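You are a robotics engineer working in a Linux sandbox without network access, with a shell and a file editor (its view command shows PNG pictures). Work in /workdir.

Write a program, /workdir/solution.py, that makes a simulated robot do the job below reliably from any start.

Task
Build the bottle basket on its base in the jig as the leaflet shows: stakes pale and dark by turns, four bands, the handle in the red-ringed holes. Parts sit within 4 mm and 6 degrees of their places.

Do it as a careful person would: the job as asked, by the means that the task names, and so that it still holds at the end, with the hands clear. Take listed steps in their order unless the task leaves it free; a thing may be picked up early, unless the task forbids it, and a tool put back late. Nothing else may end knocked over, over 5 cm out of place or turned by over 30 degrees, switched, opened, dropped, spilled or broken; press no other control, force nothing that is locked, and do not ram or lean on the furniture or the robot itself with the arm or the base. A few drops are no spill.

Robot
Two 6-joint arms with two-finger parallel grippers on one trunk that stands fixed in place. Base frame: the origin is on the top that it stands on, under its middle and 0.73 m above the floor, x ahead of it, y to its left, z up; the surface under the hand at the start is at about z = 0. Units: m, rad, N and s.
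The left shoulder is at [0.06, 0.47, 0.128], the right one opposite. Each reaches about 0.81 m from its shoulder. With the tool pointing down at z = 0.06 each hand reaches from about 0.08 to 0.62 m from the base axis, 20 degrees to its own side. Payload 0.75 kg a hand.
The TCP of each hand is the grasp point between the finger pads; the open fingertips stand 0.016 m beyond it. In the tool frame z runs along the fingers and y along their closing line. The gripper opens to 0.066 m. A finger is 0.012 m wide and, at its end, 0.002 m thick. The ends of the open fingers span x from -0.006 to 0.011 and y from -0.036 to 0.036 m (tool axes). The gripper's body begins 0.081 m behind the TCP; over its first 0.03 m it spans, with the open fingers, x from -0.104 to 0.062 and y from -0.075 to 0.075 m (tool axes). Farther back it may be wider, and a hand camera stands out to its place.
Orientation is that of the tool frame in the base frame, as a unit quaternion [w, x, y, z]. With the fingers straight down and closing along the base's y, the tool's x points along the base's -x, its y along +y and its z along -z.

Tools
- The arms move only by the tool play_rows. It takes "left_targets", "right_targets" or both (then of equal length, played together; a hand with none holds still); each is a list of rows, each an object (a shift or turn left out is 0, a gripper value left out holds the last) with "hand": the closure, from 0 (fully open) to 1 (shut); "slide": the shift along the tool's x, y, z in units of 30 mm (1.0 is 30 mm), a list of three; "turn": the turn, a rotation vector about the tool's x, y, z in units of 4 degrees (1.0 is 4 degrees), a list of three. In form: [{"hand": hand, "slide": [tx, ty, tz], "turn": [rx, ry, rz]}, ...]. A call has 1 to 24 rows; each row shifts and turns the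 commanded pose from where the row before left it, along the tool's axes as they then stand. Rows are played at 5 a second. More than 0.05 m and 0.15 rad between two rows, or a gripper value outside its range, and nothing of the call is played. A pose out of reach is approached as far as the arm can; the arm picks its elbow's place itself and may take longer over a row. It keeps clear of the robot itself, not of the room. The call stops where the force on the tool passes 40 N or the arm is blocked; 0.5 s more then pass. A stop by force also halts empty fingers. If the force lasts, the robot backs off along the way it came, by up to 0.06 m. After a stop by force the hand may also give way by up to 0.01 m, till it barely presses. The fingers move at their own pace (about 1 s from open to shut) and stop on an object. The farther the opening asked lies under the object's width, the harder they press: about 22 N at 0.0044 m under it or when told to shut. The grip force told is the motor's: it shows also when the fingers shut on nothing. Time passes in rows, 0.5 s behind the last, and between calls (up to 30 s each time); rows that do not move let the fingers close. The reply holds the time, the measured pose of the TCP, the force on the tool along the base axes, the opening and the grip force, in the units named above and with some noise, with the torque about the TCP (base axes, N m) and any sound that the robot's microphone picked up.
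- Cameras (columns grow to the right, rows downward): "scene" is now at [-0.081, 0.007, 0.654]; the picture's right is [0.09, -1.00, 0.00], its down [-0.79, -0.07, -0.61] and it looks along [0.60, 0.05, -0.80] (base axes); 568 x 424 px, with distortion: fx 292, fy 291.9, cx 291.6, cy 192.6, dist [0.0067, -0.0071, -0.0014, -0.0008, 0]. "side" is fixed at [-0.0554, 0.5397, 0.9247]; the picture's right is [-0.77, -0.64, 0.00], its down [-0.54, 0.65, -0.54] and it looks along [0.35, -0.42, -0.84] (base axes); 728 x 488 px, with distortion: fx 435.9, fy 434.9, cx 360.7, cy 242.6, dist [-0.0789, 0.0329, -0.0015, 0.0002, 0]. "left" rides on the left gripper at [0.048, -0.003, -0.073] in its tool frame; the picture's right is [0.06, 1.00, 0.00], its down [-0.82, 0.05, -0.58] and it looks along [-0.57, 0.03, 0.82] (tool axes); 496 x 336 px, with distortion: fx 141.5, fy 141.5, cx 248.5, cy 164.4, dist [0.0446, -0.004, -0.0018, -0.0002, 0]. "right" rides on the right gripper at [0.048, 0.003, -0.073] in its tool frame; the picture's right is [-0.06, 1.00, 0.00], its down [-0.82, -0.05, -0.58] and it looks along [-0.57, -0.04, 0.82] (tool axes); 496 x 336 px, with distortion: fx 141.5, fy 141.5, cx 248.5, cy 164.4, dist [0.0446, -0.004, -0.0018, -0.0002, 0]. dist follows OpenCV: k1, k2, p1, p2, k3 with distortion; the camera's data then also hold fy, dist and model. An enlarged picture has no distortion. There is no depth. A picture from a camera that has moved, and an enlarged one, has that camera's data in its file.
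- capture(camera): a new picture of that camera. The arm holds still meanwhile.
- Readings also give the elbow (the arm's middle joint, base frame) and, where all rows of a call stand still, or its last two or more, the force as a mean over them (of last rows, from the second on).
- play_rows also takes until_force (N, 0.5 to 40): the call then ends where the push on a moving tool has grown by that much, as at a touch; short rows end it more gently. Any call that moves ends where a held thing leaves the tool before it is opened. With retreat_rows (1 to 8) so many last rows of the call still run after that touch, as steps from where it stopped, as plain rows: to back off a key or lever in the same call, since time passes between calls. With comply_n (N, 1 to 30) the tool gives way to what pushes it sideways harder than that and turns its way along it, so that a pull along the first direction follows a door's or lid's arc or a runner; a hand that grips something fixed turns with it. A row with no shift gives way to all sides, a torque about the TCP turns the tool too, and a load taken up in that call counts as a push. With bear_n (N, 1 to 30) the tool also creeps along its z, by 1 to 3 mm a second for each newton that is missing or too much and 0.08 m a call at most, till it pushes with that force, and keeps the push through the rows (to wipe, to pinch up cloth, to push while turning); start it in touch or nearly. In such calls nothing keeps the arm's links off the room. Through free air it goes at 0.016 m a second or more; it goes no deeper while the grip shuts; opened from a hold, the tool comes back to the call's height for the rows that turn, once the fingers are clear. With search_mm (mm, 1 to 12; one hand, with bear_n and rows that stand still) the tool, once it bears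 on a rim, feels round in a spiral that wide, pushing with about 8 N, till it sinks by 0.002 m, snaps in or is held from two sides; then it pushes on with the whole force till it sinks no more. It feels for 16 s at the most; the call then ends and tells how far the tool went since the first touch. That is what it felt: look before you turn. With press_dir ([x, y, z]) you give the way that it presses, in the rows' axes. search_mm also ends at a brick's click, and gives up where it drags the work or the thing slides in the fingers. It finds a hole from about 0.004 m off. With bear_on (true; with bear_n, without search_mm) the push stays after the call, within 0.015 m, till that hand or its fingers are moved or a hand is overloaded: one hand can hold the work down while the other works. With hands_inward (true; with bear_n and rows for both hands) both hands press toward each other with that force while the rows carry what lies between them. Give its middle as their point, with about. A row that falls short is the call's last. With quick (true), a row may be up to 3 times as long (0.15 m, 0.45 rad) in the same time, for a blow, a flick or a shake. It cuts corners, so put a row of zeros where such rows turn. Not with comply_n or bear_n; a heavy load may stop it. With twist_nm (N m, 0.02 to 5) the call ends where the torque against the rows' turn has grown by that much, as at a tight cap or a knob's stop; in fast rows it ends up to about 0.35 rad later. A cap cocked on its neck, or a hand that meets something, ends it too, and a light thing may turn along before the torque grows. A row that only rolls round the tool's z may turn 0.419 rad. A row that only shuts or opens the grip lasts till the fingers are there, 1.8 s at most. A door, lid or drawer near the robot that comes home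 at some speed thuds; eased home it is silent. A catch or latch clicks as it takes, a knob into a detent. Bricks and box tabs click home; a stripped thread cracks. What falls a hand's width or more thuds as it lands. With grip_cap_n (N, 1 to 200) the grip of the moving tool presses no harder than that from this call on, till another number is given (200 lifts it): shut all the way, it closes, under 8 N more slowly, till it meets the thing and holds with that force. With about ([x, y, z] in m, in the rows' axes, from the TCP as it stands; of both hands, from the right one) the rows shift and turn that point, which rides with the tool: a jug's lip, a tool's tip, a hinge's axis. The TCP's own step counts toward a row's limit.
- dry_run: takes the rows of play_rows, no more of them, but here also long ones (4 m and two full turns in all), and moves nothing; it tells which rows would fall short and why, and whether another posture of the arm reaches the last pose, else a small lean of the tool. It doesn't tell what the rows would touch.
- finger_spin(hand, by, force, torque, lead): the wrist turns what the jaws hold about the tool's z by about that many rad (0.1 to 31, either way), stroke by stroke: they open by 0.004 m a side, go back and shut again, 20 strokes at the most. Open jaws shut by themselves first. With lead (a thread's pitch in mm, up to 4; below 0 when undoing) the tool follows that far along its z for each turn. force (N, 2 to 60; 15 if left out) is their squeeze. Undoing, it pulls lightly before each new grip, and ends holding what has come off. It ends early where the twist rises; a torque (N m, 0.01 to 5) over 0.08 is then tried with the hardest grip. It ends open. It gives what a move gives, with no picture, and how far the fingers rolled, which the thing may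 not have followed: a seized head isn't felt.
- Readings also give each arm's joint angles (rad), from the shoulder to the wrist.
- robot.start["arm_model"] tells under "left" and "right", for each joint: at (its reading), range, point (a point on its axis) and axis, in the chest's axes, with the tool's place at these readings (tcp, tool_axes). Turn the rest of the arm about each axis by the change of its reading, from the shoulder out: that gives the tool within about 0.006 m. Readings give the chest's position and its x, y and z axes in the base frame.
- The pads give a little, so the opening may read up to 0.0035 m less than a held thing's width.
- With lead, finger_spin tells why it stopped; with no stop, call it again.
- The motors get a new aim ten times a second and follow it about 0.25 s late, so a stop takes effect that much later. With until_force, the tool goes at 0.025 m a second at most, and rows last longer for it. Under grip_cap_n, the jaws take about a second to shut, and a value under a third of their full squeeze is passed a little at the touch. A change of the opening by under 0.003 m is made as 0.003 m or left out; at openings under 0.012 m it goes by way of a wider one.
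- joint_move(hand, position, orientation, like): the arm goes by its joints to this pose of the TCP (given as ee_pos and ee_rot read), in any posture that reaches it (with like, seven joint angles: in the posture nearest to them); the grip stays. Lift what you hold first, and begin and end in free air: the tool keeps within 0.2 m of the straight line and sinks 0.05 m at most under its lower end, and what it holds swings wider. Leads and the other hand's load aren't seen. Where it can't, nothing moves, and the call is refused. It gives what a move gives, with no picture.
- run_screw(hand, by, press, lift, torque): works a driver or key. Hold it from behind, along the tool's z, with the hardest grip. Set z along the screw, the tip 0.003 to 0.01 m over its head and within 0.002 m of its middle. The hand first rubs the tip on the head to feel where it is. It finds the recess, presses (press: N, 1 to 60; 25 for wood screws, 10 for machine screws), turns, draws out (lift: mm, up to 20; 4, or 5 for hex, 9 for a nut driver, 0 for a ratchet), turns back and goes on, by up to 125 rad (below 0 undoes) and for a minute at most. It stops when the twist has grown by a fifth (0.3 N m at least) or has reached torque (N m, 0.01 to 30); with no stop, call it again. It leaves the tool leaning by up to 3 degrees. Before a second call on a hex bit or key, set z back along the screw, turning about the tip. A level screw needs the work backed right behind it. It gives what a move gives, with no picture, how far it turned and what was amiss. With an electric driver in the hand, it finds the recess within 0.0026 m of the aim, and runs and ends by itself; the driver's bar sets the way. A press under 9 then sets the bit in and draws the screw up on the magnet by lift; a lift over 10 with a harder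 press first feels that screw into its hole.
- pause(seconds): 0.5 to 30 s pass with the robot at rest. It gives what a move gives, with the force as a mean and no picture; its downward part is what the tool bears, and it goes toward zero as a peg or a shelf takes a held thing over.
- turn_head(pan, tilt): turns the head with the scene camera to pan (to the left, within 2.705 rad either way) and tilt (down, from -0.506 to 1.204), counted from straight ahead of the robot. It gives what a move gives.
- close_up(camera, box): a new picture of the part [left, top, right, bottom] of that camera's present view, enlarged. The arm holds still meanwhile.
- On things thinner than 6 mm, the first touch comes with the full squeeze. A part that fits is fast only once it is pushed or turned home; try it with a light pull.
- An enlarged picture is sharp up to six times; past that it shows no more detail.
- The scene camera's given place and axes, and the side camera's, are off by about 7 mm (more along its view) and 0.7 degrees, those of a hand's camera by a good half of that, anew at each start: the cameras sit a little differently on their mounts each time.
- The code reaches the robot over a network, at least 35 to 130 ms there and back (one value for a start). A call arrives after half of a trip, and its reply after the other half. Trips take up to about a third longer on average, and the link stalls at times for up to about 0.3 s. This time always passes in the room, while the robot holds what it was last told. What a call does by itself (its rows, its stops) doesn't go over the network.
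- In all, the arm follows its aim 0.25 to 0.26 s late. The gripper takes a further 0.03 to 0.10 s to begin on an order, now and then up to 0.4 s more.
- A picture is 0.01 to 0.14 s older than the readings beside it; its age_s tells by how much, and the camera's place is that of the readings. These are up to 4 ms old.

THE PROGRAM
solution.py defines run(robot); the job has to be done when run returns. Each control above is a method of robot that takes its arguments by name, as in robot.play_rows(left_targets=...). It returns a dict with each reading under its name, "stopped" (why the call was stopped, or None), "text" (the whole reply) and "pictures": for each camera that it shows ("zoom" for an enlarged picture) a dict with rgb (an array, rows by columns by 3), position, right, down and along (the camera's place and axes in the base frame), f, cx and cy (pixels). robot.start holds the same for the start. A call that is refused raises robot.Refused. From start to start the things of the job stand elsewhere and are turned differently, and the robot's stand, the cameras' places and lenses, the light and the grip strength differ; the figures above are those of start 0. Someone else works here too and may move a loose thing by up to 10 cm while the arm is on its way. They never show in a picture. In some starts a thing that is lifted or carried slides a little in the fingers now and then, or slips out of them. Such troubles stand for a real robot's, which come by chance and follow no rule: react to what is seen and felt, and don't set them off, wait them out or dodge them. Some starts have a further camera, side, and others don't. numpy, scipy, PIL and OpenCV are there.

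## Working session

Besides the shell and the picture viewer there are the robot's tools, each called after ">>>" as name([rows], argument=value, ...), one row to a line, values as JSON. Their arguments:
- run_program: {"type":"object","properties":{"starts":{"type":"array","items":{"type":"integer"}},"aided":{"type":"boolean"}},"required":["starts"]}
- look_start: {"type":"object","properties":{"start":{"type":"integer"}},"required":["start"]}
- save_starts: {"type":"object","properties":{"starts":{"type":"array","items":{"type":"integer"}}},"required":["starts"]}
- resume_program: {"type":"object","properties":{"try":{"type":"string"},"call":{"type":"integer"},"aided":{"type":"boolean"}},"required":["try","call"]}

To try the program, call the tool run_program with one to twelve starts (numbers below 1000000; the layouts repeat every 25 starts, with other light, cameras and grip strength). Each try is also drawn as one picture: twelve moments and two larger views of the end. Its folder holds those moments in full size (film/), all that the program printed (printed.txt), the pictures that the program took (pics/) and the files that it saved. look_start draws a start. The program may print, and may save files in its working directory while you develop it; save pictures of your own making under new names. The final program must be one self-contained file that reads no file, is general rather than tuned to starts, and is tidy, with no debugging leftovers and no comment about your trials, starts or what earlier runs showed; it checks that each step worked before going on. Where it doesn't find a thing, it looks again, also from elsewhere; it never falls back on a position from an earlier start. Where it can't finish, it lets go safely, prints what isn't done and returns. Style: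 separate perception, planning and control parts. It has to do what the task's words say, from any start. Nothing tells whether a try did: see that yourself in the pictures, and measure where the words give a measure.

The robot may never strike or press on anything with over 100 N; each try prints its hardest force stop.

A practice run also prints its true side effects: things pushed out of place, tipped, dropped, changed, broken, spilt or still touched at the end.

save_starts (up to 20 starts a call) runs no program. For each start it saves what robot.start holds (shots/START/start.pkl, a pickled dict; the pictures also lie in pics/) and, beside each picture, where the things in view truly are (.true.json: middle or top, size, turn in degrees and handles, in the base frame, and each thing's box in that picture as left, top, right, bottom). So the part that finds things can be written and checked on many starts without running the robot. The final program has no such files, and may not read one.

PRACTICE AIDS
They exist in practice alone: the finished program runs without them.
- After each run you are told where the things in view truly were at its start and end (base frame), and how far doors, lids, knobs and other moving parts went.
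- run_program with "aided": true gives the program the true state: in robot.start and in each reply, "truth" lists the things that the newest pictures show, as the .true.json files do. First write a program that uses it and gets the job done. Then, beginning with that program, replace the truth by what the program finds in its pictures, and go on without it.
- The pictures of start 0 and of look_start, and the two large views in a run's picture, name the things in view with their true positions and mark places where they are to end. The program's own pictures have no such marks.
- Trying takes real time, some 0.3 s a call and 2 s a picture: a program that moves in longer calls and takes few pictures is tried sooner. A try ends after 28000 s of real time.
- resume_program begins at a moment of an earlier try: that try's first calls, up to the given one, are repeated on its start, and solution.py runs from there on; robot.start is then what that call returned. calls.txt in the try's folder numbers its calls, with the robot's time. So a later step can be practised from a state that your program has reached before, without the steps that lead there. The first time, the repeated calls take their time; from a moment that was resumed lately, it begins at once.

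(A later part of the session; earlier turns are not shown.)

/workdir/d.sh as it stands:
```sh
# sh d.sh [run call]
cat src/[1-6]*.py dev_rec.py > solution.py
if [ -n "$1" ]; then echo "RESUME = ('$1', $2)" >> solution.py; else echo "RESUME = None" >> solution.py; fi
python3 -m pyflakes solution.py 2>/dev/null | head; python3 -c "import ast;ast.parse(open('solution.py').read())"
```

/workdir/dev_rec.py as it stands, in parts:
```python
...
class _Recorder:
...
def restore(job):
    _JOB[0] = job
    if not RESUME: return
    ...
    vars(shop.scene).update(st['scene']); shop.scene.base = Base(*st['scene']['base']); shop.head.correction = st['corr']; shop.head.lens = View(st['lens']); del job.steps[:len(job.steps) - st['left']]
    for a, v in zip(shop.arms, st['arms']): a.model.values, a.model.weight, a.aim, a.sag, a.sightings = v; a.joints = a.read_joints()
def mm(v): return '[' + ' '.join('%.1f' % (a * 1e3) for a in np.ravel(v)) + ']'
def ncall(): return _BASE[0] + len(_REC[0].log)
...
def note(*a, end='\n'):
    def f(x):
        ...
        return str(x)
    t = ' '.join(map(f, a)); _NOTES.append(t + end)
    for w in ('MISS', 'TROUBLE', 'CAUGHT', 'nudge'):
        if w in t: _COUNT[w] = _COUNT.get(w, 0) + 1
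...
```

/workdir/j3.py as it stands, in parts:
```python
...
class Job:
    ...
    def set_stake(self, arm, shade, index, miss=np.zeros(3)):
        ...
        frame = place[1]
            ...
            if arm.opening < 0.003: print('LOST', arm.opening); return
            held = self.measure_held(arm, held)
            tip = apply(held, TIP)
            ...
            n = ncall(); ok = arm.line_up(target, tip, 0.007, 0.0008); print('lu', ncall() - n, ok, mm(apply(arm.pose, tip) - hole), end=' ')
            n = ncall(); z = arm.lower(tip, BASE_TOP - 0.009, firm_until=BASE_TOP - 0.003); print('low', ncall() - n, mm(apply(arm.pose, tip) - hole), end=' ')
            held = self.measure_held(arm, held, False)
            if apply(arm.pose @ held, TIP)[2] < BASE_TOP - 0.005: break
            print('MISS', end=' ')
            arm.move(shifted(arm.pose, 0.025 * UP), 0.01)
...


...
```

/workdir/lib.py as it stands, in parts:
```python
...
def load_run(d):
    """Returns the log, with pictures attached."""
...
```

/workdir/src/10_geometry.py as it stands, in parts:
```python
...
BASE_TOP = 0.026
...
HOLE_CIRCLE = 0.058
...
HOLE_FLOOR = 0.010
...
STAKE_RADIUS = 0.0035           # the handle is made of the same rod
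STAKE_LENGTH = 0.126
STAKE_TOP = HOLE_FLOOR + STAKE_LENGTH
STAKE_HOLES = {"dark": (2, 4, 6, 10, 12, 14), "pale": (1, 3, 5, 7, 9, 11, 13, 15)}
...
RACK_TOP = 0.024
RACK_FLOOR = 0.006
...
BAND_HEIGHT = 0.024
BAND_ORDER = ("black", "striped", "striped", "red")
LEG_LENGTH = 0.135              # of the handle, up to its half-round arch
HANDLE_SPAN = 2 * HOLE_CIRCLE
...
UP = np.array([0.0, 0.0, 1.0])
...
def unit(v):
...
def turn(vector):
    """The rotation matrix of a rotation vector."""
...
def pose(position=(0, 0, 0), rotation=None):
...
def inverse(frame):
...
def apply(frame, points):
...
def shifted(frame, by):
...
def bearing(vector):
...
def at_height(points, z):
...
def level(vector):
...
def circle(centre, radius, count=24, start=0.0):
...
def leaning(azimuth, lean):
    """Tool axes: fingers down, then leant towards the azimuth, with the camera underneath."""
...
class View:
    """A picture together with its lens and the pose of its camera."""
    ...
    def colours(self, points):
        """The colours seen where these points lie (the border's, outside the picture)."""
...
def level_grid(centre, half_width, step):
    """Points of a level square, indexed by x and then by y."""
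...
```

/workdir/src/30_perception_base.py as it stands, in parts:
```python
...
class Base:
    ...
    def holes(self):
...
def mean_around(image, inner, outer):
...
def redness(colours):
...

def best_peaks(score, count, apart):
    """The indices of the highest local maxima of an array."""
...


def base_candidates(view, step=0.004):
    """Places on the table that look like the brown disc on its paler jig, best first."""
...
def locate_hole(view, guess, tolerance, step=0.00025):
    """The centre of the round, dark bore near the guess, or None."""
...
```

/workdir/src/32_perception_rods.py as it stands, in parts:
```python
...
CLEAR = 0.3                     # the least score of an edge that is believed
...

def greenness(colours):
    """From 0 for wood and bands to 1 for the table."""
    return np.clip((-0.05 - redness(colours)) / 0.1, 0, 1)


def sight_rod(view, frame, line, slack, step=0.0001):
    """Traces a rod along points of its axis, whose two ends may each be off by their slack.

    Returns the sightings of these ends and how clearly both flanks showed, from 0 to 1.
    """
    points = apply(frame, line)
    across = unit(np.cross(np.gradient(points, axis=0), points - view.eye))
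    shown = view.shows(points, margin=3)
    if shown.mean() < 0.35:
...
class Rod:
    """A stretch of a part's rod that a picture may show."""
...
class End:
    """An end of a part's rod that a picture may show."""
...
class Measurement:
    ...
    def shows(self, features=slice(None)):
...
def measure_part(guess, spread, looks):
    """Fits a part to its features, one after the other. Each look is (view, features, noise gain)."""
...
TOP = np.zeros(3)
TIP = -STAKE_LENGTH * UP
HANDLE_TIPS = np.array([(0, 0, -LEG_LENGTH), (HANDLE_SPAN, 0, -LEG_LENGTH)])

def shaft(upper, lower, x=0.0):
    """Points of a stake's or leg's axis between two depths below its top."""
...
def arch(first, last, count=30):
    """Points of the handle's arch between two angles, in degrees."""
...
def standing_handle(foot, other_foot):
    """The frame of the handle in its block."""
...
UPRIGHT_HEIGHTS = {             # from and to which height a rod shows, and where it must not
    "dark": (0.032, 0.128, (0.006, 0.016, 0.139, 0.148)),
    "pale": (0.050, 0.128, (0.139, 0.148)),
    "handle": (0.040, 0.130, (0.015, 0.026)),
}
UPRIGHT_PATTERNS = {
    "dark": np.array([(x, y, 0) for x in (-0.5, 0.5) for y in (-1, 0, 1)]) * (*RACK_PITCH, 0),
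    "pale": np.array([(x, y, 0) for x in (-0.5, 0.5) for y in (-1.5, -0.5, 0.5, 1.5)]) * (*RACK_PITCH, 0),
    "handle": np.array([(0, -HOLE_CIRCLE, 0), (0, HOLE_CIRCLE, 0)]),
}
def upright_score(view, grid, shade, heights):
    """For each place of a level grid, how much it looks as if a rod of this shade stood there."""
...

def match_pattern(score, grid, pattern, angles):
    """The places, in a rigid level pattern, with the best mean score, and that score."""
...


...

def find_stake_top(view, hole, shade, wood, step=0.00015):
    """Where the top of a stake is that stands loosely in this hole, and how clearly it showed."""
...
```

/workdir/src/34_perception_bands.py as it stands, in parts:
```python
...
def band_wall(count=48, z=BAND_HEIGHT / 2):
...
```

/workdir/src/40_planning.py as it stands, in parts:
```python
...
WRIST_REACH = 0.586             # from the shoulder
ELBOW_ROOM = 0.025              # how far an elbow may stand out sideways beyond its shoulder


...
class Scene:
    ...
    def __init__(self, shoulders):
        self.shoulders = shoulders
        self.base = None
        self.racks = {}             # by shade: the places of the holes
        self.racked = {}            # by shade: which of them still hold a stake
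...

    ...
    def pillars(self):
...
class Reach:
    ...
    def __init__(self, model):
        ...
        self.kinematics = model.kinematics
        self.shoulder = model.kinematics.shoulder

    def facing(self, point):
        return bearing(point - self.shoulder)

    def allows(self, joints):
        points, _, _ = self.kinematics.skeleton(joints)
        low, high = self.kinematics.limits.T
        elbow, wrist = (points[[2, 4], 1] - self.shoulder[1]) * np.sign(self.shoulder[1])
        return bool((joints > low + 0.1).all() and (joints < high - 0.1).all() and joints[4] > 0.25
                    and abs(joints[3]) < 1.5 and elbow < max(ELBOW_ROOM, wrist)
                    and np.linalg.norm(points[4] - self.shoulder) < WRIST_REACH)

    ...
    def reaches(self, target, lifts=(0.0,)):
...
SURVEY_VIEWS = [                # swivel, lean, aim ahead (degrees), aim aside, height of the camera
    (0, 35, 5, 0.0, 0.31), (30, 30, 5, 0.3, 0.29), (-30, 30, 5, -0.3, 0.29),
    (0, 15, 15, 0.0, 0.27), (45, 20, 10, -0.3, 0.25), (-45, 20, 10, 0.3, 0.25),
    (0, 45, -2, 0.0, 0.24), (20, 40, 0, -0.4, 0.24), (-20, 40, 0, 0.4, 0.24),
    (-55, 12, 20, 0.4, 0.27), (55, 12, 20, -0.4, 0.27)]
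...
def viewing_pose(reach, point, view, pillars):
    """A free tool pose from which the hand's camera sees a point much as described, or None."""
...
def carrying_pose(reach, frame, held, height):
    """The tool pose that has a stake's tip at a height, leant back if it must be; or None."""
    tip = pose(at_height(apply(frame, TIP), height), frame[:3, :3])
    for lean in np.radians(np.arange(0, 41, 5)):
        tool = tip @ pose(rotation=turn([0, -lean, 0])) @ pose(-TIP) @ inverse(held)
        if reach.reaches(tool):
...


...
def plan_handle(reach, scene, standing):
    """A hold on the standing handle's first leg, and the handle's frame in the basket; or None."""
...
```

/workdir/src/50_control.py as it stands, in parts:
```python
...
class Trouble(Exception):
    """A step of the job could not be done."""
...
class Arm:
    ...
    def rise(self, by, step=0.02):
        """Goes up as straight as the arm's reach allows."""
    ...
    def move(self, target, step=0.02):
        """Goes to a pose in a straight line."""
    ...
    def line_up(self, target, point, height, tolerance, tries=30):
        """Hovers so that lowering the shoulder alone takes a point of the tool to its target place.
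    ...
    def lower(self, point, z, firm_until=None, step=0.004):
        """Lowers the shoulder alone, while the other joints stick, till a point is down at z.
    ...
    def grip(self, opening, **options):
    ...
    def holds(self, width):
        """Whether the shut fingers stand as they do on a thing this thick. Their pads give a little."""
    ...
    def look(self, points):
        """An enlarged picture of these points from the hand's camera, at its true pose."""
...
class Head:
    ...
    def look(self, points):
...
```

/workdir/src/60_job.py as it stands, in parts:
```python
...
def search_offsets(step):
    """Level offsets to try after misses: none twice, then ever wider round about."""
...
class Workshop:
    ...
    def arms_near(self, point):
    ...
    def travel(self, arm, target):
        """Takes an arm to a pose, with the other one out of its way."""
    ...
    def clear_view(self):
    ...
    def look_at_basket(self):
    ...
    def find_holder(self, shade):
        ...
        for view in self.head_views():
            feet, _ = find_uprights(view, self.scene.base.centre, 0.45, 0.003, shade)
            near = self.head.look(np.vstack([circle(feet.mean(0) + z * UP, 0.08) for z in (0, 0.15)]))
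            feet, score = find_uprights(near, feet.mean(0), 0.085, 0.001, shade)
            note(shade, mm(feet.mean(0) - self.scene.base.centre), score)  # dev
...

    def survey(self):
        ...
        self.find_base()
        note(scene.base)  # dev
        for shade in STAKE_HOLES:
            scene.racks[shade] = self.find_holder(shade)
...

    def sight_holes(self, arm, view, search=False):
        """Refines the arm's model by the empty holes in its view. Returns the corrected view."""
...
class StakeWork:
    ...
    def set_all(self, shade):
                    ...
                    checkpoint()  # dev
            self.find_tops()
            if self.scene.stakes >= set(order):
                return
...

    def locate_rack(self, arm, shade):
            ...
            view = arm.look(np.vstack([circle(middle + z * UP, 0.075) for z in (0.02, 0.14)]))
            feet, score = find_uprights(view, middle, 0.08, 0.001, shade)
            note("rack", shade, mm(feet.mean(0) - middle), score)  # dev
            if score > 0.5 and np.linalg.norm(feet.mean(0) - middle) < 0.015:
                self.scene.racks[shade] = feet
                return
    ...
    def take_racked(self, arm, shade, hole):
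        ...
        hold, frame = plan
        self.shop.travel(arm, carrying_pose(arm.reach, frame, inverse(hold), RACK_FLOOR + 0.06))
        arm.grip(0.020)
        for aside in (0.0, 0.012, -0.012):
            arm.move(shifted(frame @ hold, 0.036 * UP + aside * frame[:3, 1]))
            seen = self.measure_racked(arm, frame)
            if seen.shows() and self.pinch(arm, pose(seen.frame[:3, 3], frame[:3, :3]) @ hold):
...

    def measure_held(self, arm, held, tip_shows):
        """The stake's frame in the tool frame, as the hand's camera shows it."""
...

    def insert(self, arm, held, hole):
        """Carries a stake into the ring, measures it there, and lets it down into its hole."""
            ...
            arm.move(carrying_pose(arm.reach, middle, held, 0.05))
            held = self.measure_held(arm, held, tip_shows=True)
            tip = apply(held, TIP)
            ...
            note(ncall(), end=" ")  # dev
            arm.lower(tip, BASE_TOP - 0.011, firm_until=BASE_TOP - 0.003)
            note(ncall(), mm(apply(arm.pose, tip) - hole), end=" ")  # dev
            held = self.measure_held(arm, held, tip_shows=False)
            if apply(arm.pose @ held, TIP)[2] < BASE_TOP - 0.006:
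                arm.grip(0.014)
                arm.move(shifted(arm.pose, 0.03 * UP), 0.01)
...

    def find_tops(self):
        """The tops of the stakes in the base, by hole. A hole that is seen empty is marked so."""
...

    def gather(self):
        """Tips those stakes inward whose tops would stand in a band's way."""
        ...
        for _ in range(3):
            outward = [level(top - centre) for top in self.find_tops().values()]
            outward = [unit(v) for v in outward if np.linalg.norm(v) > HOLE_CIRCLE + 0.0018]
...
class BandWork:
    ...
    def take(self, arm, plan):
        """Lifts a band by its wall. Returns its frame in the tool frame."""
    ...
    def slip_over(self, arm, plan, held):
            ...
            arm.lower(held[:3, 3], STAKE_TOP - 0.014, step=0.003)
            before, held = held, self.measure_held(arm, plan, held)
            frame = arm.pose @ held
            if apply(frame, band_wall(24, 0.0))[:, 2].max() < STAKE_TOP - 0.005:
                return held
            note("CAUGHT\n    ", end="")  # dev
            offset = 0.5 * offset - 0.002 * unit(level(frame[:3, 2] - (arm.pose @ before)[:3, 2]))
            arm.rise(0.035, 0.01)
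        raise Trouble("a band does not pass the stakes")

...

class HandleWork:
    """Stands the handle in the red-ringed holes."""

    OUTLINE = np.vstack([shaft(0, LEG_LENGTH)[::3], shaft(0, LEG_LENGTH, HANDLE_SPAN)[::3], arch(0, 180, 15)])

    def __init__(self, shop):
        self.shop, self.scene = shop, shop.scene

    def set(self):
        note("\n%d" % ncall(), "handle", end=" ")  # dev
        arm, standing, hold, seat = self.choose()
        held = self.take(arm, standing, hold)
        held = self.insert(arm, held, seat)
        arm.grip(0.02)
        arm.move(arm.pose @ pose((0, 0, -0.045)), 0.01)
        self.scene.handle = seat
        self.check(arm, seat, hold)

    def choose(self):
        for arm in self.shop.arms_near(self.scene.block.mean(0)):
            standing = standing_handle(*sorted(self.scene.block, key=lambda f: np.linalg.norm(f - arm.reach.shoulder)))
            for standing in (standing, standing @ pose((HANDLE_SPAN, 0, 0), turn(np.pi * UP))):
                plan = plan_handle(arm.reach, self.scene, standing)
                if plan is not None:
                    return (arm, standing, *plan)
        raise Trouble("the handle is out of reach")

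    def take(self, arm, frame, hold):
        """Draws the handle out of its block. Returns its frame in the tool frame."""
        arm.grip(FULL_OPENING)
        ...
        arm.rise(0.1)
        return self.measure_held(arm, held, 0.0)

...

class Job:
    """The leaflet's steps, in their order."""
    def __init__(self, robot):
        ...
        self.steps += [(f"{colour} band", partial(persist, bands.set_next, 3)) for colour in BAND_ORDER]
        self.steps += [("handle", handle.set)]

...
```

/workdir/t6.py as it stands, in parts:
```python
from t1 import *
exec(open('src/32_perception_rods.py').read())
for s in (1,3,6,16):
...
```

```bash
cd /workdir && rm -rf old/src_v2 && cp -r src old/src_v2 && python3 - <<'E'
import re
def sub(f,a,b,n=1):
    s=open(f).read(); assert s.count(a)>=1,(f,a); open(f,'w').write(s.replace(a,b) if n==0 else s.replace(a,b,n))
P='src/30_perception_base.py'
sub(P,'''def best_peaks(''','''def greenness(colours):
    """From 0 for wood and bands to 1 for the table."""
    return np.clip((-0.05 - redness(colours)) / 0.1, 0, 1)


def table_corners(view):
    """The least and the greatest coordinates of the table's top."""
    grid = level_grid((0.35, 0, 0), 0.9, 0.01)
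    table = grid[ndimage.binary_opening((greenness(view.colours(grid)) > 0.5) & view.shows(grid), iterations=2)]
    return table.min(0, initial=0.0), table.max(0, initial=0.0)


def best_peaks(''')
R='src/32_perception_rods.py'
sub(R,'''def greenness(colours):
    """From 0 for wood and bands to 1 for the table."""
    return np.clip((-0.05 - redness(colours)) / 0.1, 0, 1)


''','')
s=open(R).read()
a=s.index('def match_pattern('); b=s.index('def find_stake_top(')
s=s[:a]+'''def upright_map(view, grid, shade):
    """For each place of a level grid, how much it looks like the foot of a rod in a wooden holder."""
    step = grid[1, 0, 0] - grid[0, 0, 0]
    low, high, beyond = UPRIGHT_HEIGHTS[shade]
    score = upright_score(view, grid, shade, np.linspace(low, high, 9)) \\
        - 0.4 * upright_score(view, grid, shade, beyond)
    on_wood = redness(view.colours(at_height(grid, RACK_TOP))) > np.median(redness(view.colours(grid))) + 0.2
    score += 0.3 * mean_around(on_wood, 0, 0.012 / step)
    return ndimage.uniform_filter(ndimage.maximum_filter(score, size=2 if step > 0.002 else 3), size=3)


def match_uprights(view, shade, feet, reach, step, angles):
    """Rods that stand like these feet, shifted by up to the reach and turned by one of the angles.

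    Returns their feet and a score.
    """
    centre = level(feet.mean(0))
    pattern = level(feet) - centre
    grid = level_grid(centre, reach + np.linalg.norm(pattern, axis=1).max(), step)
    score, within = upright_map(view, grid, shade), np.abs(grid - centre).max(-1) <= reach
    best = (-np.inf, None)
    for angle in angles:
        offsets = pattern @ turn(angle * UP).T
        total = within * sum(ndimage.shift(score, -np.round(offset[:2] / step), order=0) for offset in offsets)
        peak = np.unravel_index(total.argmax(), total.shape)
        if total[peak] > best[0]:
            best = (total[peak], grid[peak] + offsets)
    return best[1], best[0] / len(pattern)


def find_uprights(view, shade, centre, reach, step):
    """The feet of the stakes in a full rack, or of the handle in its block, and a score."""
    return match_uprights(view, shade, centre + UPRIGHT_PATTERNS[shade], reach, step,
                          np.radians(np.arange(-90, 90, 3)))


'''+s[b:]
open(R,'w').write(s)

L='src/40_planning.py'
sub(L,'''ELBOW_ROOM = 0.025              # how far an elbow may stand out sideways beyond its shoulder
''','''ELBOW_RADIUS = 0.075            # with some room to spare
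''')
sub(L,'''        self.shoulder = model.kinematics.shoulder

    def facing''','''        self.shoulder = model.kinematics.shoulder
        self.elbow_room = 0.025     # how far the elbow may stand out sideways beyond the shoulder

    def keep_within(self, table):
        """Lets the elbow use the room up to the table's side, where a wall may stand."""
        side = max(corner[1] * np.sign(self.shoulder[1]) for corner in table)
        self.elbow_room = max(self.elbow_room, side - abs(self.shoulder[1]) - ELBOW_RADIUS)

    def facing''')
sub(L,'max(ELBOW_ROOM, wrist)','max(self.elbow_room, wrist)')
sub(L,'''at a height, leant back if it must be; or None."""''','''at a height, leant if it must be; or None."""''')
sub(L,'''    for lean in np.radians(np.arange(0, 41, 5)):
        tool = tip''','''    for lean in np.radians([*range(0, 41, 5), -5, -10, -15]):
        tool = tip''')
sub(L,'''        self.base = None
        self.racks = {} ''','''        self.table = None           # its least and greatest coordinates
        self.base = None
        self.racks = {} ''')
s=open(L).read()
s+='''

def plan_crown_hold(reach, seat):
    """A pose in which the fingers close across the top of the seated handle, or None."""
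    for lean, half_turn in itertools.product(np.radians([0, 10, 20, 30, 40]), (0, np.pi)):
        axes = leaning(bearing(seat[:3, 0]) + half_turn, lean)
        tool = pose(apply(seat, CROWN) - 0.008 * axes[:, 2], axes)
        if np.cos(bearing(-axes[:, 0]) - reach.facing(tool[:3, 3])) > -0.2 and reach.reaches(tool, (0, 0.04)):
            return tool
    return None
'''
open(L,'w').write(s)
sub(R,'''HANDLE_TIPS = ''','''CROWN = np.array([HOLE_CIRCLE, 0, HOLE_CIRCLE])
HANDLE_TIPS = ''')

J='src/60_job.py'
sub(J,'''find_uprights(view, self.scene.base.centre, 0.45, 0.003, shade)''','''find_uprights(view, shade, self.scene.base.centre, 0.42, 0.003)''')
sub(J,'''find_uprights(near, feet.mean(0), 0.085, 0.001, shade)''','''find_uprights(near, shade, feet.mean(0), 0.03, 0.001)''')
sub(J,'''        note(scene.base)  # dev
''','''        scene.table = table_corners(self.head.survey())
        for arm in self.arms:
            arm.reach.keep_within(scene.table)
        note(scene.base, scene.table)  # dev
''')
sub(J,'''            feet, score = find_uprights(view, middle, 0.08, 0.001, shade)
            note("rack", shade, mm(feet.mean(0) - middle), score)  # dev
            if score > 0.5 and np.linalg.norm(feet.mean(0) - middle) < 0.015:
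''','''            feet, score = match_uprights(view, shade, self.scene.racks[shade], 0.012, 0.001,
                                         np.radians(np.arange(-6, 7, 2)))
            note("rack", shade, mm(feet.mean(0) - middle), score)  # dev
            if score > 0.5:
''')
sub(J,'''        self.shop.travel(arm, carrying_pose(arm.reach, frame, inverse(hold), RACK_FLOOR + 0.06))
        arm.grip(0.020)
        for aside in (0.0, 0.012, -0.012):
            arm.move(shifted(frame @ hold, 0.036 * UP + aside * frame[:3, 1]))
''','''        arm.grip(0.020)
        for aside in (0.0, 0.012, -0.012):
            self.shop.travel(arm, shifted(frame @ hold, 0.036 * UP + aside * frame[:3, 1]))
''')
s=open(J).read()
a=s.index('    def measure_held(self, arm, held, tip_shows):'); b=s.index('    def insert(self, arm, held, hole):')
s=s[:a]+'''    def look_at_held(self, arm, held):
        if not arm.holds(2 * STAKE_RADIUS):
            raise Trouble("a stake has slipped from the fingers")
        return arm.look(apply(arm.pose @ held, [(0, 0, 0.012), (-0.02, 0, -0.14), (0.02, 0, -0.126)]))

    def measure_held(self, arm, held):
        """The stake's frame in the tool frame, as the hand's camera shows it."""
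        view = self.shop.sight_holes(arm, self.look_at_held(arm, held))
        features = [Rod(shaft(0.03, 0.12), (0.003, 0.006)), End(TOP, UP, 0.007), End(TIP, -UP, 0.007)]
        frame = arm.pose @ held
        seen = measure_part(frame, (0.002, 0.001, 0.004, 0.02, 0.05, 0.001), [(view, features, 1)])
        note("held", mm(apply(inverse(frame) @ seen.frame, [TOP, TIP]) - [TOP, TIP]), seen.scores, seen.misfit, end=" ")  # dev
        held = inverse(arm.pose) @ seen.frame
        arm.load = apply(held, self.OUTLINE)
        return held

    def has_entered(self, arm, held):
        """Whether the tip is down in the hole, rather than the stake pushed up through the fingers."""
        view = self.look_at_held(arm, held)
        seen = measure_part(arm.pose @ held, (1e-4, 1e-4, 0.01, 1e-4, 1e-4, 1e-4), [(view, [End(TOP, UP, 0.009)], 1)])
        note("slid", mm((inverse(arm.pose @ held) @ seen.frame)[2, 3]), seen.scores, end=" ")  # dev
        return apply(seen.frame, TIP)[2] < BASE_TOP - 0.005

'''+s[b:]
open(J,'w').write(s)
sub(J,'self.measure_held(arm, held, tip_shows=True)','self.measure_held(arm, held)')
sub(J,'''            arm.lower(tip, BASE_TOP - 0.011, firm_until=BASE_TOP - 0.003)
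            note(ncall(), mm(apply(arm.pose, tip) - hole), end=" ")  # dev
            held = self.measure_held(arm, held, tip_shows=False)
            if apply(arm.pose @ held, TIP)[2] < BASE_TOP - 0.006:
''','''            arm.lower(tip, BASE_TOP - 0.009, firm_until=BASE_TOP - 0.003)
            note(ncall(), mm(apply(arm.pose, tip) - hole), end=" ")  # dev
            if self.has_entered(arm, held):
''')
sub(J,'''            self.find_tops()
            if self.scene.stakes''','''            self.check()
            if self.scene.stakes''')
s=open(J).read()
a=s.index('    def find_tops(self):'); b=s.index('    def gather(self):')
s=s[:a]+'''    def find_tops(self, view):
        """The tops of the stakes that show in the head's view of the base, by hole."""
        base = self.scene.base
        wood = np.median(view.colours(circle(base.centre + (0.015, 0, 0), 0.02)[None])[0], axis=0)
        tops = {}
        for shade, indices in STAKE_HOLES.items():
            for index in self.scene.stakes.intersection(indices):
                top, score = find_stake_top(view, base.holes[index], shade, wood)
                if score > CLEAR:
                    tops[index] = top
                else:  # dev
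                    note("UNSEEN", index, score)  # dev
        note("\\ntops", *["%d%s" % (k, mm((t - base.holes[k])[:2])) for k, t in tops.items() if np.linalg.norm((t - base.holes[k])[:2]) > 0.002])  # dev
        return tops

    def check(self):
        """Marks those holes as empty that are seen to be so. The hands look too, if a top is missing."""
        scene, view = self.scene, self.shop.look_at_basket()

        def empty(view, indices):
            return {k for k in indices if locate_hole(view, scene.base.holes[k], 0.003) is not None}

        scene.stakes -= empty(view, scene.stakes)
        doubtful = scene.stakes - set(self.find_tops(view))
        for arm, wanted in itertools.product(self.shop.arms, SURVEY_VIEWS[1:3]):
            target = viewing_pose(arm.reach, scene.base.centre, wanted, scene.pillars())
            if doubtful & scene.stakes and target is not None:
                self.shop.travel(arm, target)
                scene.stakes -= empty(arm.look(scene.base.outline), doubtful)

'''+s[b:]
open(J,'w').write(s)
sub(J,'''            outward = [level(top - centre) for top in self.find_tops().values()]''','''            outward = [level(top - centre) for top in self.find_tops(self.shop.look_at_basket()).values()]''')
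sub(J,'''            before, held = held, self.measure_held(arm, plan, held)
            frame = arm.pose @ held
            if apply(frame, band_wall(24, 0.0))[:, 2].max() < STAKE_TOP - 0.005:
                return held
            note("CAUGHT\\n    ", end="")  # dev
            offset = 0.5 * offset - 0.002 * unit(level(frame[:3, 2] - (arm.pose @ before)[:3, 2]))
''','''            lowered = self.measure_held(arm, plan, held)
            frame = arm.pose @ lowered
            if apply(frame, band_wall(24, 0.0))[:, 2].max() < STAKE_TOP - 0.005:
                return held
            note("CAUGHT\\n    ", end="")  # dev
            offset = 0.5 * offset - 0.002 * unit(level(frame[:3, 2] - (arm.pose @ held)[:3, 2]))
            held = lowered
''')
s=open(J).read()
a=s.index('class HandleWork:'); b=s.index('    def take(self, arm, frame, hold):')
s=s[:a]+'''class HandleWork:
    """Stands the handle in the red-ringed holes."""

    OUTLINE = np.vstack([shaft(0, LEG_LENGTH)[::3], shaft(0, LEG_LENGTH, HANDLE_SPAN)[::3], arch(0, 180, 15)])
    FAR_ARCH = [Rod(arch(110, 175), (0.008, 0.008)), Rod(arch(60, 110), (0.005, 0.005))]

    def __init__(self, shop):
        self.shop, self.scene = shop, shop.scene

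    def set(self):
        note("\\n%d" % ncall(), "handle", end=" ")  # dev
        arm, standing, hold, seat = self.choose()
        self.insert(arm, self.take(arm, standing, hold), seat)
        arm.grip(0.02)
        arm.move(arm.pose @ pose((0, 0, -0.045)), 0.01)
        self.scene.handle = seat

    def choose(self):
        """An arm, the handle's frame in its block, the hold on it, and its frame in the basket."""
        for arm in self.shop.arms_near(self.scene.block.mean(0)):
            near, far = sorted(self.scene.block, key=lambda foot: np.linalg.norm(foot - arm.reach.shoulder))
            for standing in (standing_handle(near, far), standing_handle(far, near)):
                plan = plan_handle(arm.reach, self.scene, standing)
                if plan is not None:
                    return (arm, standing, *plan)
        raise Trouble("the handle is out of reach")

'''+s[b:]
a=s.index('''        return self.measure_held(arm, held, 0.0)'''); b=s.index('class Job:')
s=s[:a]+'''        return self.measure_held(arm, held)

    def look_at_held(self, arm, held):
        if not arm.holds(2 * STAKE_RADIUS):
            raise Trouble("the handle has slipped from the fingers")
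        return self.shop.head.look(apply(arm.pose @ held, 1.15 * self.OUTLINE))

    def measure_held(self, arm, held):
        """The handle's frame in the tool frame, as the head's and the hand's camera show it."""
        far = self.look_at_held(arm, held)
        near = arm.look(apply(arm.pose @ held, [(-0.02, 0, 0), (0.136, 0, -0.06), *(1.1 * HANDLE_TIPS)]))
        by_head = [*self.FAR_ARCH, Rod(shaft(0, 0.1, HANDLE_SPAN), (0.004, 0.005))]
        by_hand = [Rod(shaft(0.022, 0.123), (0.003, 0.005)), Rod(shaft(0.08, 0.123, HANDLE_SPAN), (0.005, 0.005)),
                   *[End(tip, -UP, 0.005) for tip in HANDLE_TIPS]]
        frame = arm.pose @ held
        seen = measure_part(frame, (0.0015, 0.0015, 0.002, 0.03, 0.04, 0.03), [(far, by_head, 5), (near, by_hand, 1)])
        note("held", mm(apply(inverse(frame) @ seen.frame, [TOP, *HANDLE_TIPS]) - [TOP, *HANDLE_TIPS]), seen.scores, seen.misfit, end=" ")  # dev
        held = inverse(arm.pose) @ seen.frame
        arm.load = apply(held, self.OUTLINE)
        return held

    def insert(self, arm, held, seat):
        """Lets the legs down inside the bands and into their holes."""
        ledges = BASE_TOP + BAND_HEIGHT * np.arange(len(BAND_ORDER), -1, -1)
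        above = shifted(seat, (STAKE_LENGTH + 0.012) * UP)
        self.shop.travel(arm, above @ inverse(held))
        for offset in search_offsets(0.001)[1:]:
            held = self.measure_held(arm, held)
            if all(self.pass_ledge(arm, held, shifted(seat, offset), z) for z in ledges) \\
                    and self.has_entered(arm, held):
                arm.line_up(shifted(seat, 0.001 * UP) @ inverse(held), held[:3, 3], 0.003, 0.0008)
                return
            note("MISS\\n    ", end="")  # dev
            arm.move(above @ inverse(held), 0.008)
        raise Trouble("the handle does not go into its holes")

    def pass_ledge(self, arm, held, seat, z):
        """Takes the tips down past a band's upper rim or the base's top. Tells whether it could."""
        middle = apply(held, HANDLE_TIPS.mean(0))
        for _ in range(3):
            arm.line_up(shifted(seat, (z - HOLE_FLOOR) * UP) @ inverse(held), middle, 0.007, 0.0008)
            reached = arm.lower(middle, z - 0.009, firm_until=z - 0.003)
            note("\\n    ledge", ncall(), mm(apply(arm.pose @ held, HANDLE_TIPS) - self.scene.base.centre), end=" ")  # dev
            if reached < z - 0.005:
                return True
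        return False

    def has_entered(self, arm, held):
        """Whether the arch shows that both tips are down, rather than the handle pushed up in the fingers."""
        view = self.look_at_held(arm, held)
        seen = measure_part(arm.pose @ held, (0.001, 0.001, 0.004, 0.003, 0.04, 0.003), [(view, self.FAR_ARCH, 5)])
        note("entered", mm(apply(seen.frame, HANDLE_TIPS) - self.scene.base.centre), seen.scores, end=" ")  # dev
        return seen.shows() and apply(seen.frame, HANDLE_TIPS)[:, 2].max() < BASE_TOP - 0.004

    def straighten(self):
        """Checks that the handle stands in its holes, and sets it upright if it leans."""
        seat = self.scene.handle
        features = [Rod(arch(65, 115), (0.012, 0.012)), Rod(arch(15, 65), (0.005, 0.003)),
                    Rod(arch(115, 165), (0.003, 0.005))]
        for left in reversed(range(4)):
            self.shop.clear_view()
            view = self.shop.head.look(apply(seat, 1.15 * self.OUTLINE))
            feet = seat @ pose(HANDLE_TIPS[0])
            seen = measure_part(seat, (0.001, 0.008, 0.001, 0.05, 0.003, 0.003), [(view, features, 3)])
            lean = np.linalg.norm(apply(seen.frame, CROWN) - apply(seat, CROWN))
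            note("\\ncheck", mm(apply(inverse(seat) @ seen.frame, [TOP, CROWN]) - [TOP, CROWN]), seen.scores, seen.misfit)  # dev
            if not seen.shows():
                raise Trouble("the handle is not seen in the basket")
            if lean < 0.004 or not left:
                return
            self.pinch_crown(seat)

    def pinch_crown(self, seat):
        for arm in self.shop.arms_near(apply(seat, CROWN)):
            tool = plan_crown_hold(arm.reach, seat)
            if tool is not None:
                note("crown", arm.side)  # dev
                arm.grip(0.045)
                self.shop.travel(arm, shifted(tool, 0.04 * UP))
                arm.line_up(tool, TOP, 0.025, 0.0008)
                arm.lower(TOP, tool[2, 3])
                arm.grip(0.0)
                arm.grip(0.03)
                arm.rise(0.04)
                return


'''+s[b:]
s=s.replace('''            feet = seat @ pose(HANDLE_TIPS[0])\n''','')
s=s.replace('''        self.steps += [("handle", handle.set)]''','''        self.steps += [("handle", handle.set), ("checking the handle", handle.straighten)]''')
open(J,'w').write(s)
sub('dev_rec.py',"for a, v in zip(shop.arms, st['arms']): a.model.values","for a in shop.arms: a.reach.keep_within(shop.scene.table)\n    for a, v in zip(shop.arms, st['arms']): a.model.values")
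sub('dev_rec.py',"('MISS', 'TROUBLE', 'CAUGHT', 'nudge')","('MISS', 'TROUBLE', 'CAUGHT', 'nudge', 'UNSEEN', 'crown')")
E
sh d.sh; cat > t15.py <<'E'
from lib import *
# finder check on shots (start pictures are occluded by the arms) and on run pictures
for d in ['017_start0','017_start16','013_start1']:
    start,log=load_run('runs/'+d)
    v=[View(r['pictures']['scene']) for n,a,r in log if n=='capture' and a['camera']=='scene'][0]
    c=base_candidates(v)[0]
    for shade in ('dark','pale','handle'):
        t=time.time(); f,s=find_uprights(v,shade,c,0.42,0.003); print(d,shade,mm(f.mean(0)-c),round(s,2),round(time.time()-t,1))
E
python3 t15.py
```

```text
017_start0 dark [57.0 -201.0 -26.0] 1.15 0.8
017_start0 pale [63.0 195.0 -26.0] 0.87 0.8
017_start0 handle [36.0 -369.0 -26.0] 1.22 0.6
017_start16 dark [63.0 -177.0 -26.0] 1.23 0.6
017_start16 pale [78.0 210.0 -26.0] 0.88 0.6
017_start16 handle [45.0 -342.0 -26.0] 1.22 0.4
013_start1 dark [69.0 -183.0 -26.0] 1.24 0.6
013_start1 pale [66.0 198.0 -26.0] 0.79 0.7
013_start1 handle [48.0 -345.0 -26.0] 1.21 0.4
```

>>> run_program(starts=[16,1,3,4,5,6], aided=true)

```text
start 16: the program ran to its end; ended at 797 s after 743 calls; force stops 0; side effects: none; picture: runs/018_start16/film.png
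truly, at the start (base frame, m): pale stake middle [0.35, 0.211, 0.069], turned -90.0 degrees; pale stake middle [0.39, 0.211, 0.069], turned -90.0 degrees; pale stake middle [0.35, 0.177, 0.069], turned -90.0 degrees; pale stake middle [0.39, 0.177, 0.069], turned -90.0 degrees; pale stake middle [0.35, 0.143, 0.069], turned -90.0 degrees; pale stake middle [0.391, 0.142, 0.069], turned -90.0 degrees; pale stake middle [0.349, 0.108, 0.069], turned -90.0 degrees; pale stake middle [0.39, 0.109, 0.069], turned -90.0 degrees; dark stake middle [0.35, -0.191, 0.069], turned -90.0 degrees; dark stake middle [0.39, -0.191, 0.069], turned -90.0 degrees; dark stake middle [0.35, -0.225, 0.069], turned -90.0 degrees; dark stake middle [0.39, -0.225, 0.069], turned -90.0 degrees; dark stake middle [0.35, -0.259, 0.069], turned -90.0 degrees; dark stake middle [0.39, -0.259, 0.069], turned -90.0 degrees; black woven band middle [0.088, -0.166, 0.012], turned 111.0 degrees; striped woven band middle [0.242, 0.356, 0.012], turned 122.0 degrees
truly, at the end (base frame, m): pale stake middle [0.328, -0.092, 0.073], turned -74.0 degrees; pale stake middle [0.284, -0.093, 0.073], turned -85.0 degrees; pale stake middle [0.357, -0.063, 0.073], turned -118.0 degrees; pale stake middle [0.252, -0.062, 0.073], turned -123.0 degrees; pale stake middle [0.359, -0.017, 0.073], turned -76.0 degrees; pale stake middle [0.253, -0.019, 0.073], turned -71.0 degrees; pale stake middle [0.327, 0.014, 0.073], turned -101.0 degrees; pale stake middle [0.283, 0.011, 0.073], turned -111.0 degrees; dark stake middle [0.346, -0.079, 0.073], turned -81.0 degrees; dark stake middle [0.265, -0.08, 0.073], turned -71.0 degrees; dark stake middle [0.363, -0.039, 0.073], turned -108.0 degrees; dark stake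 middle [0.248, -0.039, 0.073], turned -69.0 degrees; dark stake middle [0.346, 0.002, 0.073], turned -45.0 degrees; dark stake middle [0.265, 0.001, 0.073], turned -65.0 degrees; black woven band middle [0.306, -0.039, 0.038], turned 27.0 degrees; striped woven band middle [0.303, -0.037, 0.086], turned -140.0 degrees
Stopped because the handle is not seen in the basket. Not done: checking the handle.

MISS=7 nudge=4 calls 743

start 1: the program ran to its end; ended at 295 s after 278 calls; force stops 0; side effects: none; picture: runs/018_start1/film.png
truly, at the start (base frame, m): pale stake middle [0.4, 0.211, 0.069], turned -90.0 degrees; pale stake middle [0.44, 0.211, 0.069], turned -90.0 degrees; pale stake middle [0.4, 0.177, 0.069], turned -90.0 degrees; pale stake middle [0.44, 0.177, 0.069], turned -90.0 degrees; pale stake middle [0.4, 0.143, 0.069], turned -90.0 degrees; pale stake middle [0.441, 0.142, 0.069], turned -90.0 degrees; pale stake middle [0.399, 0.108, 0.069], turned -90.0 degrees; pale stake middle [0.44, 0.109, 0.069], turned -90.0 degrees; dark stake middle [0.4, -0.191, 0.069], turned -90.0 degrees; dark stake middle [0.44, -0.191, 0.069], turned -90.0 degrees; dark stake middle [0.4, -0.225, 0.069], turned -90.0 degrees; dark stake middle [0.44, -0.225, 0.069], turned -90.0 degrees; dark stake middle [0.4, -0.259, 0.069], turned -90.0 degrees; dark stake middle [0.44, -0.259, 0.069], turned -90.0 degrees; black woven band middle [0.267, -0.244, 0.012], turned -125.0 degrees; striped woven band middle [0.234, 0.38, 0.012], turned 168.0 degrees
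truly, at the end (base frame, m): pale stake middle [0.4, 0.211, 0.069], turned -90.0 degrees; pale stake middle [0.44, 0.211, 0.069], turned -90.0 degrees; pale stake middle [0.4, 0.177, 0.069], turned -90.0 degrees; pale stake middle [0.44, 0.177, 0.069], turned -90.0 degrees; pale stake middle [0.4, 0.143, 0.069], turned -90.0 degrees; pale stake middle [0.441, 0.142, 0.069], turned -90.0 degrees; pale stake middle [0.399, 0.108, 0.069], turned -90.0 degrees; pale stake middle [0.44, 0.109, 0.069], turned -90.0 degrees; dark stake middle [0.396, -0.081, 0.073], turned -86.0 degrees; dark stake middle [0.314, -0.081, 0.073], turned -78.0 degrees; dark stake middle [0.512, 0.003, 0.004], turned -6.0 degrees; dark stake middle [0.297, -0.04, 0.073], turned -75.0 degrees; dark stake middle [0.396, 0.001, 0.073], turned -22.0 degrees; dark stake middle [0.314, 0.001, 0.073], turned -73.0 degrees; black woven band middle [0.267, -0.244, 0.012], turned -125.0 degrees; striped woven band middle [0.234, 0.38, 0.012], turned 168.0 degrees
Stopped because no dark stake is left in the rack. Not done: dark stakes, pale stakes, black band, striped band, striped band, red band, handle, checking the handle.

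MISS=5 TROUBLE=3 calls 278

start 3: the program ran to its end; ended at 808 s after 764 calls; force stops 0; side effects: none; picture: runs/018_start3/film.png
truly, at the start (base frame, m): pale stake middle [0.4, 0.311, 0.069], turned -90.0 degrees; pale stake middle [0.44, 0.311, 0.069], turned -90.0 degrees; pale stake middle [0.4, 0.277, 0.069], turned -90.0 degrees; pale stake middle [0.44, 0.277, 0.069], turned -90.0 degrees; pale stake middle [0.4, 0.243, 0.069], turned -90.0 degrees; pale stake middle [0.441, 0.242, 0.069], turned -90.0 degrees; pale stake middle [0.399, 0.208, 0.069], turned -90.0 degrees; pale stake middle [0.44, 0.209, 0.069], turned -90.0 degrees; dark stake middle [0.4, -0.091, 0.069], turned -90.0 degrees; dark stake middle [0.44, -0.091, 0.069], turned -90.0 degrees; dark stake middle [0.4, -0.125, 0.069], turned -90.0 degrees; dark stake middle [0.44, -0.125, 0.069], turned -90.0 degrees; dark stake middle [0.4, -0.159, 0.069], turned -90.0 degrees; dark stake middle [0.44, -0.159, 0.069], turned -90.0 degrees; black woven band middle [0.147, -0.041, 0.012], turned -74.0 degrees; striped woven band middle [0.242, 0.463, 0.012], turned 166.0 degrees
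truly, at the end (base frame, m): pale stake middle [0.377, 0.005, 0.073], turned -91.0 degrees; pale stake middle [0.409, 0.081, 0.073], turned -128.0 degrees; pale stake middle [0.407, 0.04, 0.073], turned -69.0 degrees; pale stake middle [0.377, 0.111, 0.073], turned -127.0 degrees; pale stake middle [0.333, 0.006, 0.073], turned -80.0 degrees; pale stake middle [0.302, 0.082, 0.073], turned -95.0 degrees; pale stake middle [0.303, 0.038, 0.073], turned -120.0 degrees; pale stake middle [0.334, 0.11, 0.073], turned -112.0 degrees; dark stake middle [0.396, 0.018, 0.073], turned -81.0 degrees; dark stake middle [0.314, 0.018, 0.073], turned -77.0 degrees; dark stake middle [0.414, 0.059, 0.073], turned -78.0 degrees; dark stake middle [0.3, 0.061, 0.073], turned -78.0 degrees; dark stake middle [0.397, 0.1, 0.073], turned -46.0 degrees; dark stake middle [0.315, 0.099, 0.073], turned -69.0 degrees; black woven band middle [0.356, 0.057, 0.038], turned -145.0 degrees; striped woven band middle [0.356, 0.057, 0.086], turned -125.0 degrees
The basket is built.

MISS=7 nudge=1 crown=2 calls 764

start 4: the program ran to its end; ended at 543 s after 530 calls; force stops 0; side effects: sb band0 is still touched; picture: runs/018_start4/film.png
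truly, at the start (base frame, m): pale stake middle [0.4, 0.311, 0.069], turned -90.0 degrees; pale stake middle [0.44, 0.311, 0.069], turned -90.0 degrees; pale stake middle [0.4, 0.277, 0.069], turned -90.0 degrees; pale stake middle [0.44, 0.277, 0.069], turned -90.0 degrees; pale stake middle [0.4, 0.243, 0.069], turned -90.0 degrees; pale stake middle [0.441, 0.242, 0.069], turned -90.0 degrees; pale stake middle [0.399, 0.208, 0.069], turned -90.0 degrees; pale stake middle [0.44, 0.209, 0.069], turned -90.0 degrees; dark stake middle [0.4, -0.091, 0.069], turned -90.0 degrees; dark stake middle [0.44, -0.091, 0.069], turned -90.0 degrees; dark stake middle [0.4, -0.125, 0.069], turned -90.0 degrees; dark stake middle [0.44, -0.125, 0.069], turned -90.0 degrees; dark stake middle [0.4, -0.159, 0.069], turned -90.0 degrees; dark stake middle [0.44, -0.159, 0.069], turned -90.0 degrees; black woven band middle [0.2, -0.137, 0.012], turned 109.0 degrees; striped woven band middle [0.334, 0.48, 0.012], turned -124.0 degrees
truly, at the end (base frame, m): pale stake middle [0.377, 0.007, 0.073], turned -129.0 degrees; pale stake middle [0.408, 0.083, 0.073], turned -129.0 degrees; pale stake middle [0.407, 0.04, 0.073], turned -100.0 degrees; pale stake middle [0.301, 0.038, 0.073], turned -148.0 degrees; pale stake middle [0.333, 0.007, 0.073], turned -108.0 degrees; pale stake middle [0.301, 0.082, 0.073], turned -91.0 degrees; pale stake middle [0.377, 0.114, 0.073], turned -94.0 degrees; pale stake middle [0.332, 0.114, 0.073], turned -100.0 degrees; dark stake middle [0.396, 0.02, 0.073], turned -81.0 degrees; dark stake middle [0.314, 0.02, 0.073], turned -72.0 degrees; dark stake middle [0.413, 0.061, 0.073], turned -99.0 degrees; dark stake middle [0.297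, 0.06, 0.073], turned -67.0 degrees; dark stake middle [0.395, 0.102, 0.073], turned -44.0 degrees; dark stake middle [0.314, 0.102, 0.073], turned -66.0 degrees; black woven band middle [0.393, -0.345, 0.297], turned 56.0 degrees; striped woven band middle [0.334, 0.48, 0.012], turned -124.0 degrees
Stopped because no black band was found. Not done: black band, striped band, striped band, red band, handle, checking the handle.

MISS=3 nudge=1 TROUBLE=3 calls 530

start 5: the program ran to its end; ended at 313 s after 286 calls; force stops 0; side effects: none; picture: runs/018_start5/film.png
truly, at the start (base frame, m): pale stake middle [0.4, 0.311, 0.069], turned -90.0 degrees; pale stake middle [0.44, 0.311, 0.069], turned -90.0 degrees; pale stake middle [0.4, 0.277, 0.069], turned -90.0 degrees; pale stake middle [0.44, 0.277, 0.069], turned -90.0 degrees; pale stake middle [0.4, 0.243, 0.069], turned -90.0 degrees; pale stake middle [0.441, 0.242, 0.069], turned -90.0 degrees; pale stake middle [0.399, 0.208, 0.069], turned -90.0 degrees; pale stake middle [0.44, 0.209, 0.069], turned -90.0 degrees; dark stake middle [0.4, -0.091, 0.069], turned -90.0 degrees; dark stake middle [0.44, -0.091, 0.069], turned -90.0 degrees; dark stake middle [0.4, -0.125, 0.069], turned -90.0 degrees; dark stake middle [0.44, -0.125, 0.069], turned -90.0 degrees; dark stake middle [0.4, -0.159, 0.069], turned -90.0 degrees; dark stake middle [0.44, -0.159, 0.069], turned -90.0 degrees; black woven band middle [0.234, -0.124, 0.012], turned -109.0 degrees; striped woven band middle [0.274, 0.515, 0.012], turned 21.0 degrees
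truly, at the end (base frame, m): pale stake middle [0.4, 0.311, 0.069], turned -90.0 degrees; pale stake middle [0.44, 0.311, 0.069], turned -90.0 degrees; pale stake middle [0.4, 0.277, 0.069], turned -90.0 degrees; pale stake middle [0.44, 0.277, 0.069], turned -90.0 degrees; pale stake middle [0.4, 0.243, 0.069], turned -90.0 degrees; pale stake middle [0.441, 0.242, 0.069], turned -90.0 degrees; pale stake middle [0.399, 0.208, 0.069], turned -90.0 degrees; pale stake middle [0.44, 0.209, 0.069], turned -90.0 degrees; dark stake middle [0.471, 0.023, 0.007], turned 16.0 degrees; dark stake middle [0.314, 0.019, 0.073], turned -72.0 degrees; dark stake middle [0.503, 0.124, 0.003], turned 3.0 degrees; dark stake middle [0.297, 0.06, 0.073], turned -69.0 degrees; dark stake middle [0.396, 0.101, 0.073], turned -47.0 degrees; dark stake middle [0.314, 0.101, 0.073], turned -65.0 degrees; black woven band middle [0.234, -0.124, 0.012], turned -109.0 degrees; striped woven band middle [0.274, 0.515, 0.012], turned 21.0 degrees
Stopped because no dark stake is left in the rack. Not done: dark stakes, pale stakes, black band, striped band, striped band, red band, handle, checking the handle.

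MISS=5 UNSEEN=1 TROUBLE=3 calls 286

start 6: the program ran to its end; ended at 820 s after 714 calls; force stops 0; side effects: none; picture: runs/018_start6/film.png
truly, at the start (base frame, m): pale stake middle [0.4, 0.261, 0.069], turned -90.0 degrees; pale stake middle [0.44, 0.261, 0.069], turned -90.0 degrees; pale stake middle [0.4, 0.227, 0.069], turned -90.0 degrees; pale stake middle [0.44, 0.227, 0.069], turned -90.0 degrees; pale stake middle [0.4, 0.193, 0.069], turned -90.0 degrees; pale stake middle [0.441, 0.192, 0.069], turned -90.0 degrees; pale stake middle [0.399, 0.158, 0.069], turned -90.0 degrees; pale stake middle [0.44, 0.159, 0.069], turned -90.0 degrees; dark stake middle [0.4, -0.141, 0.069], turned -90.0 degrees; dark stake middle [0.44, -0.141, 0.069], turned -90.0 degrees; dark stake middle [0.4, -0.175, 0.069], turned -90.0 degrees; dark stake middle [0.44, -0.175, 0.069], turned -90.0 degrees; dark stake middle [0.4, -0.209, 0.069], turned -90.0 degrees; dark stake middle [0.44, -0.209, 0.069], turned -90.0 degrees; black woven band middle [0.141, -0.142, 0.012], turned 90.0 degrees; striped woven band middle [0.251, 0.396, 0.012], turned -175.0 degrees
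truly, at the end (base frame, m): pale stake middle [0.376, -0.042, 0.073], turned -92.0 degrees; pale stake middle [0.333, -0.042, 0.073], turned -117.0 degrees; pale stake middle [0.409, -0.012, 0.073], turned -137.0 degrees; pale stake middle [0.301, -0.012, 0.073], turned -136.0 degrees; pale stake middle [0.409, 0.032, 0.073], turned -106.0 degrees; pale stake middle [0.301, 0.032, 0.073], turned -82.0 degrees; pale stake middle [0.375, 0.064, 0.073], turned -96.0 degrees; pale stake middle [0.333, 0.064, 0.073], turned -100.0 degrees; dark stake middle [0.396, -0.031, 0.073], turned -85.0 degrees; dark stake middle [0.314, -0.031, 0.073], turned -76.0 degrees; dark stake middle [0.413, 0.01, 0.073], turned -112.0 degrees; dark stake middle [0.299, 0.01, 0.073], turned -71.0 degrees; dark stake middle [0.396, 0.051, 0.073], turned -48.0 degrees; dark stake middle [0.314, 0.051, 0.073], turned -70.0 degrees; black woven band middle [0.354, 0.01, 0.038], turned 19.0 degrees; striped woven band middle [0.354, 0.012, 0.086], turned -90.0 degrees
The basket is built.

MISS=3 nudge=5 calls 714
```

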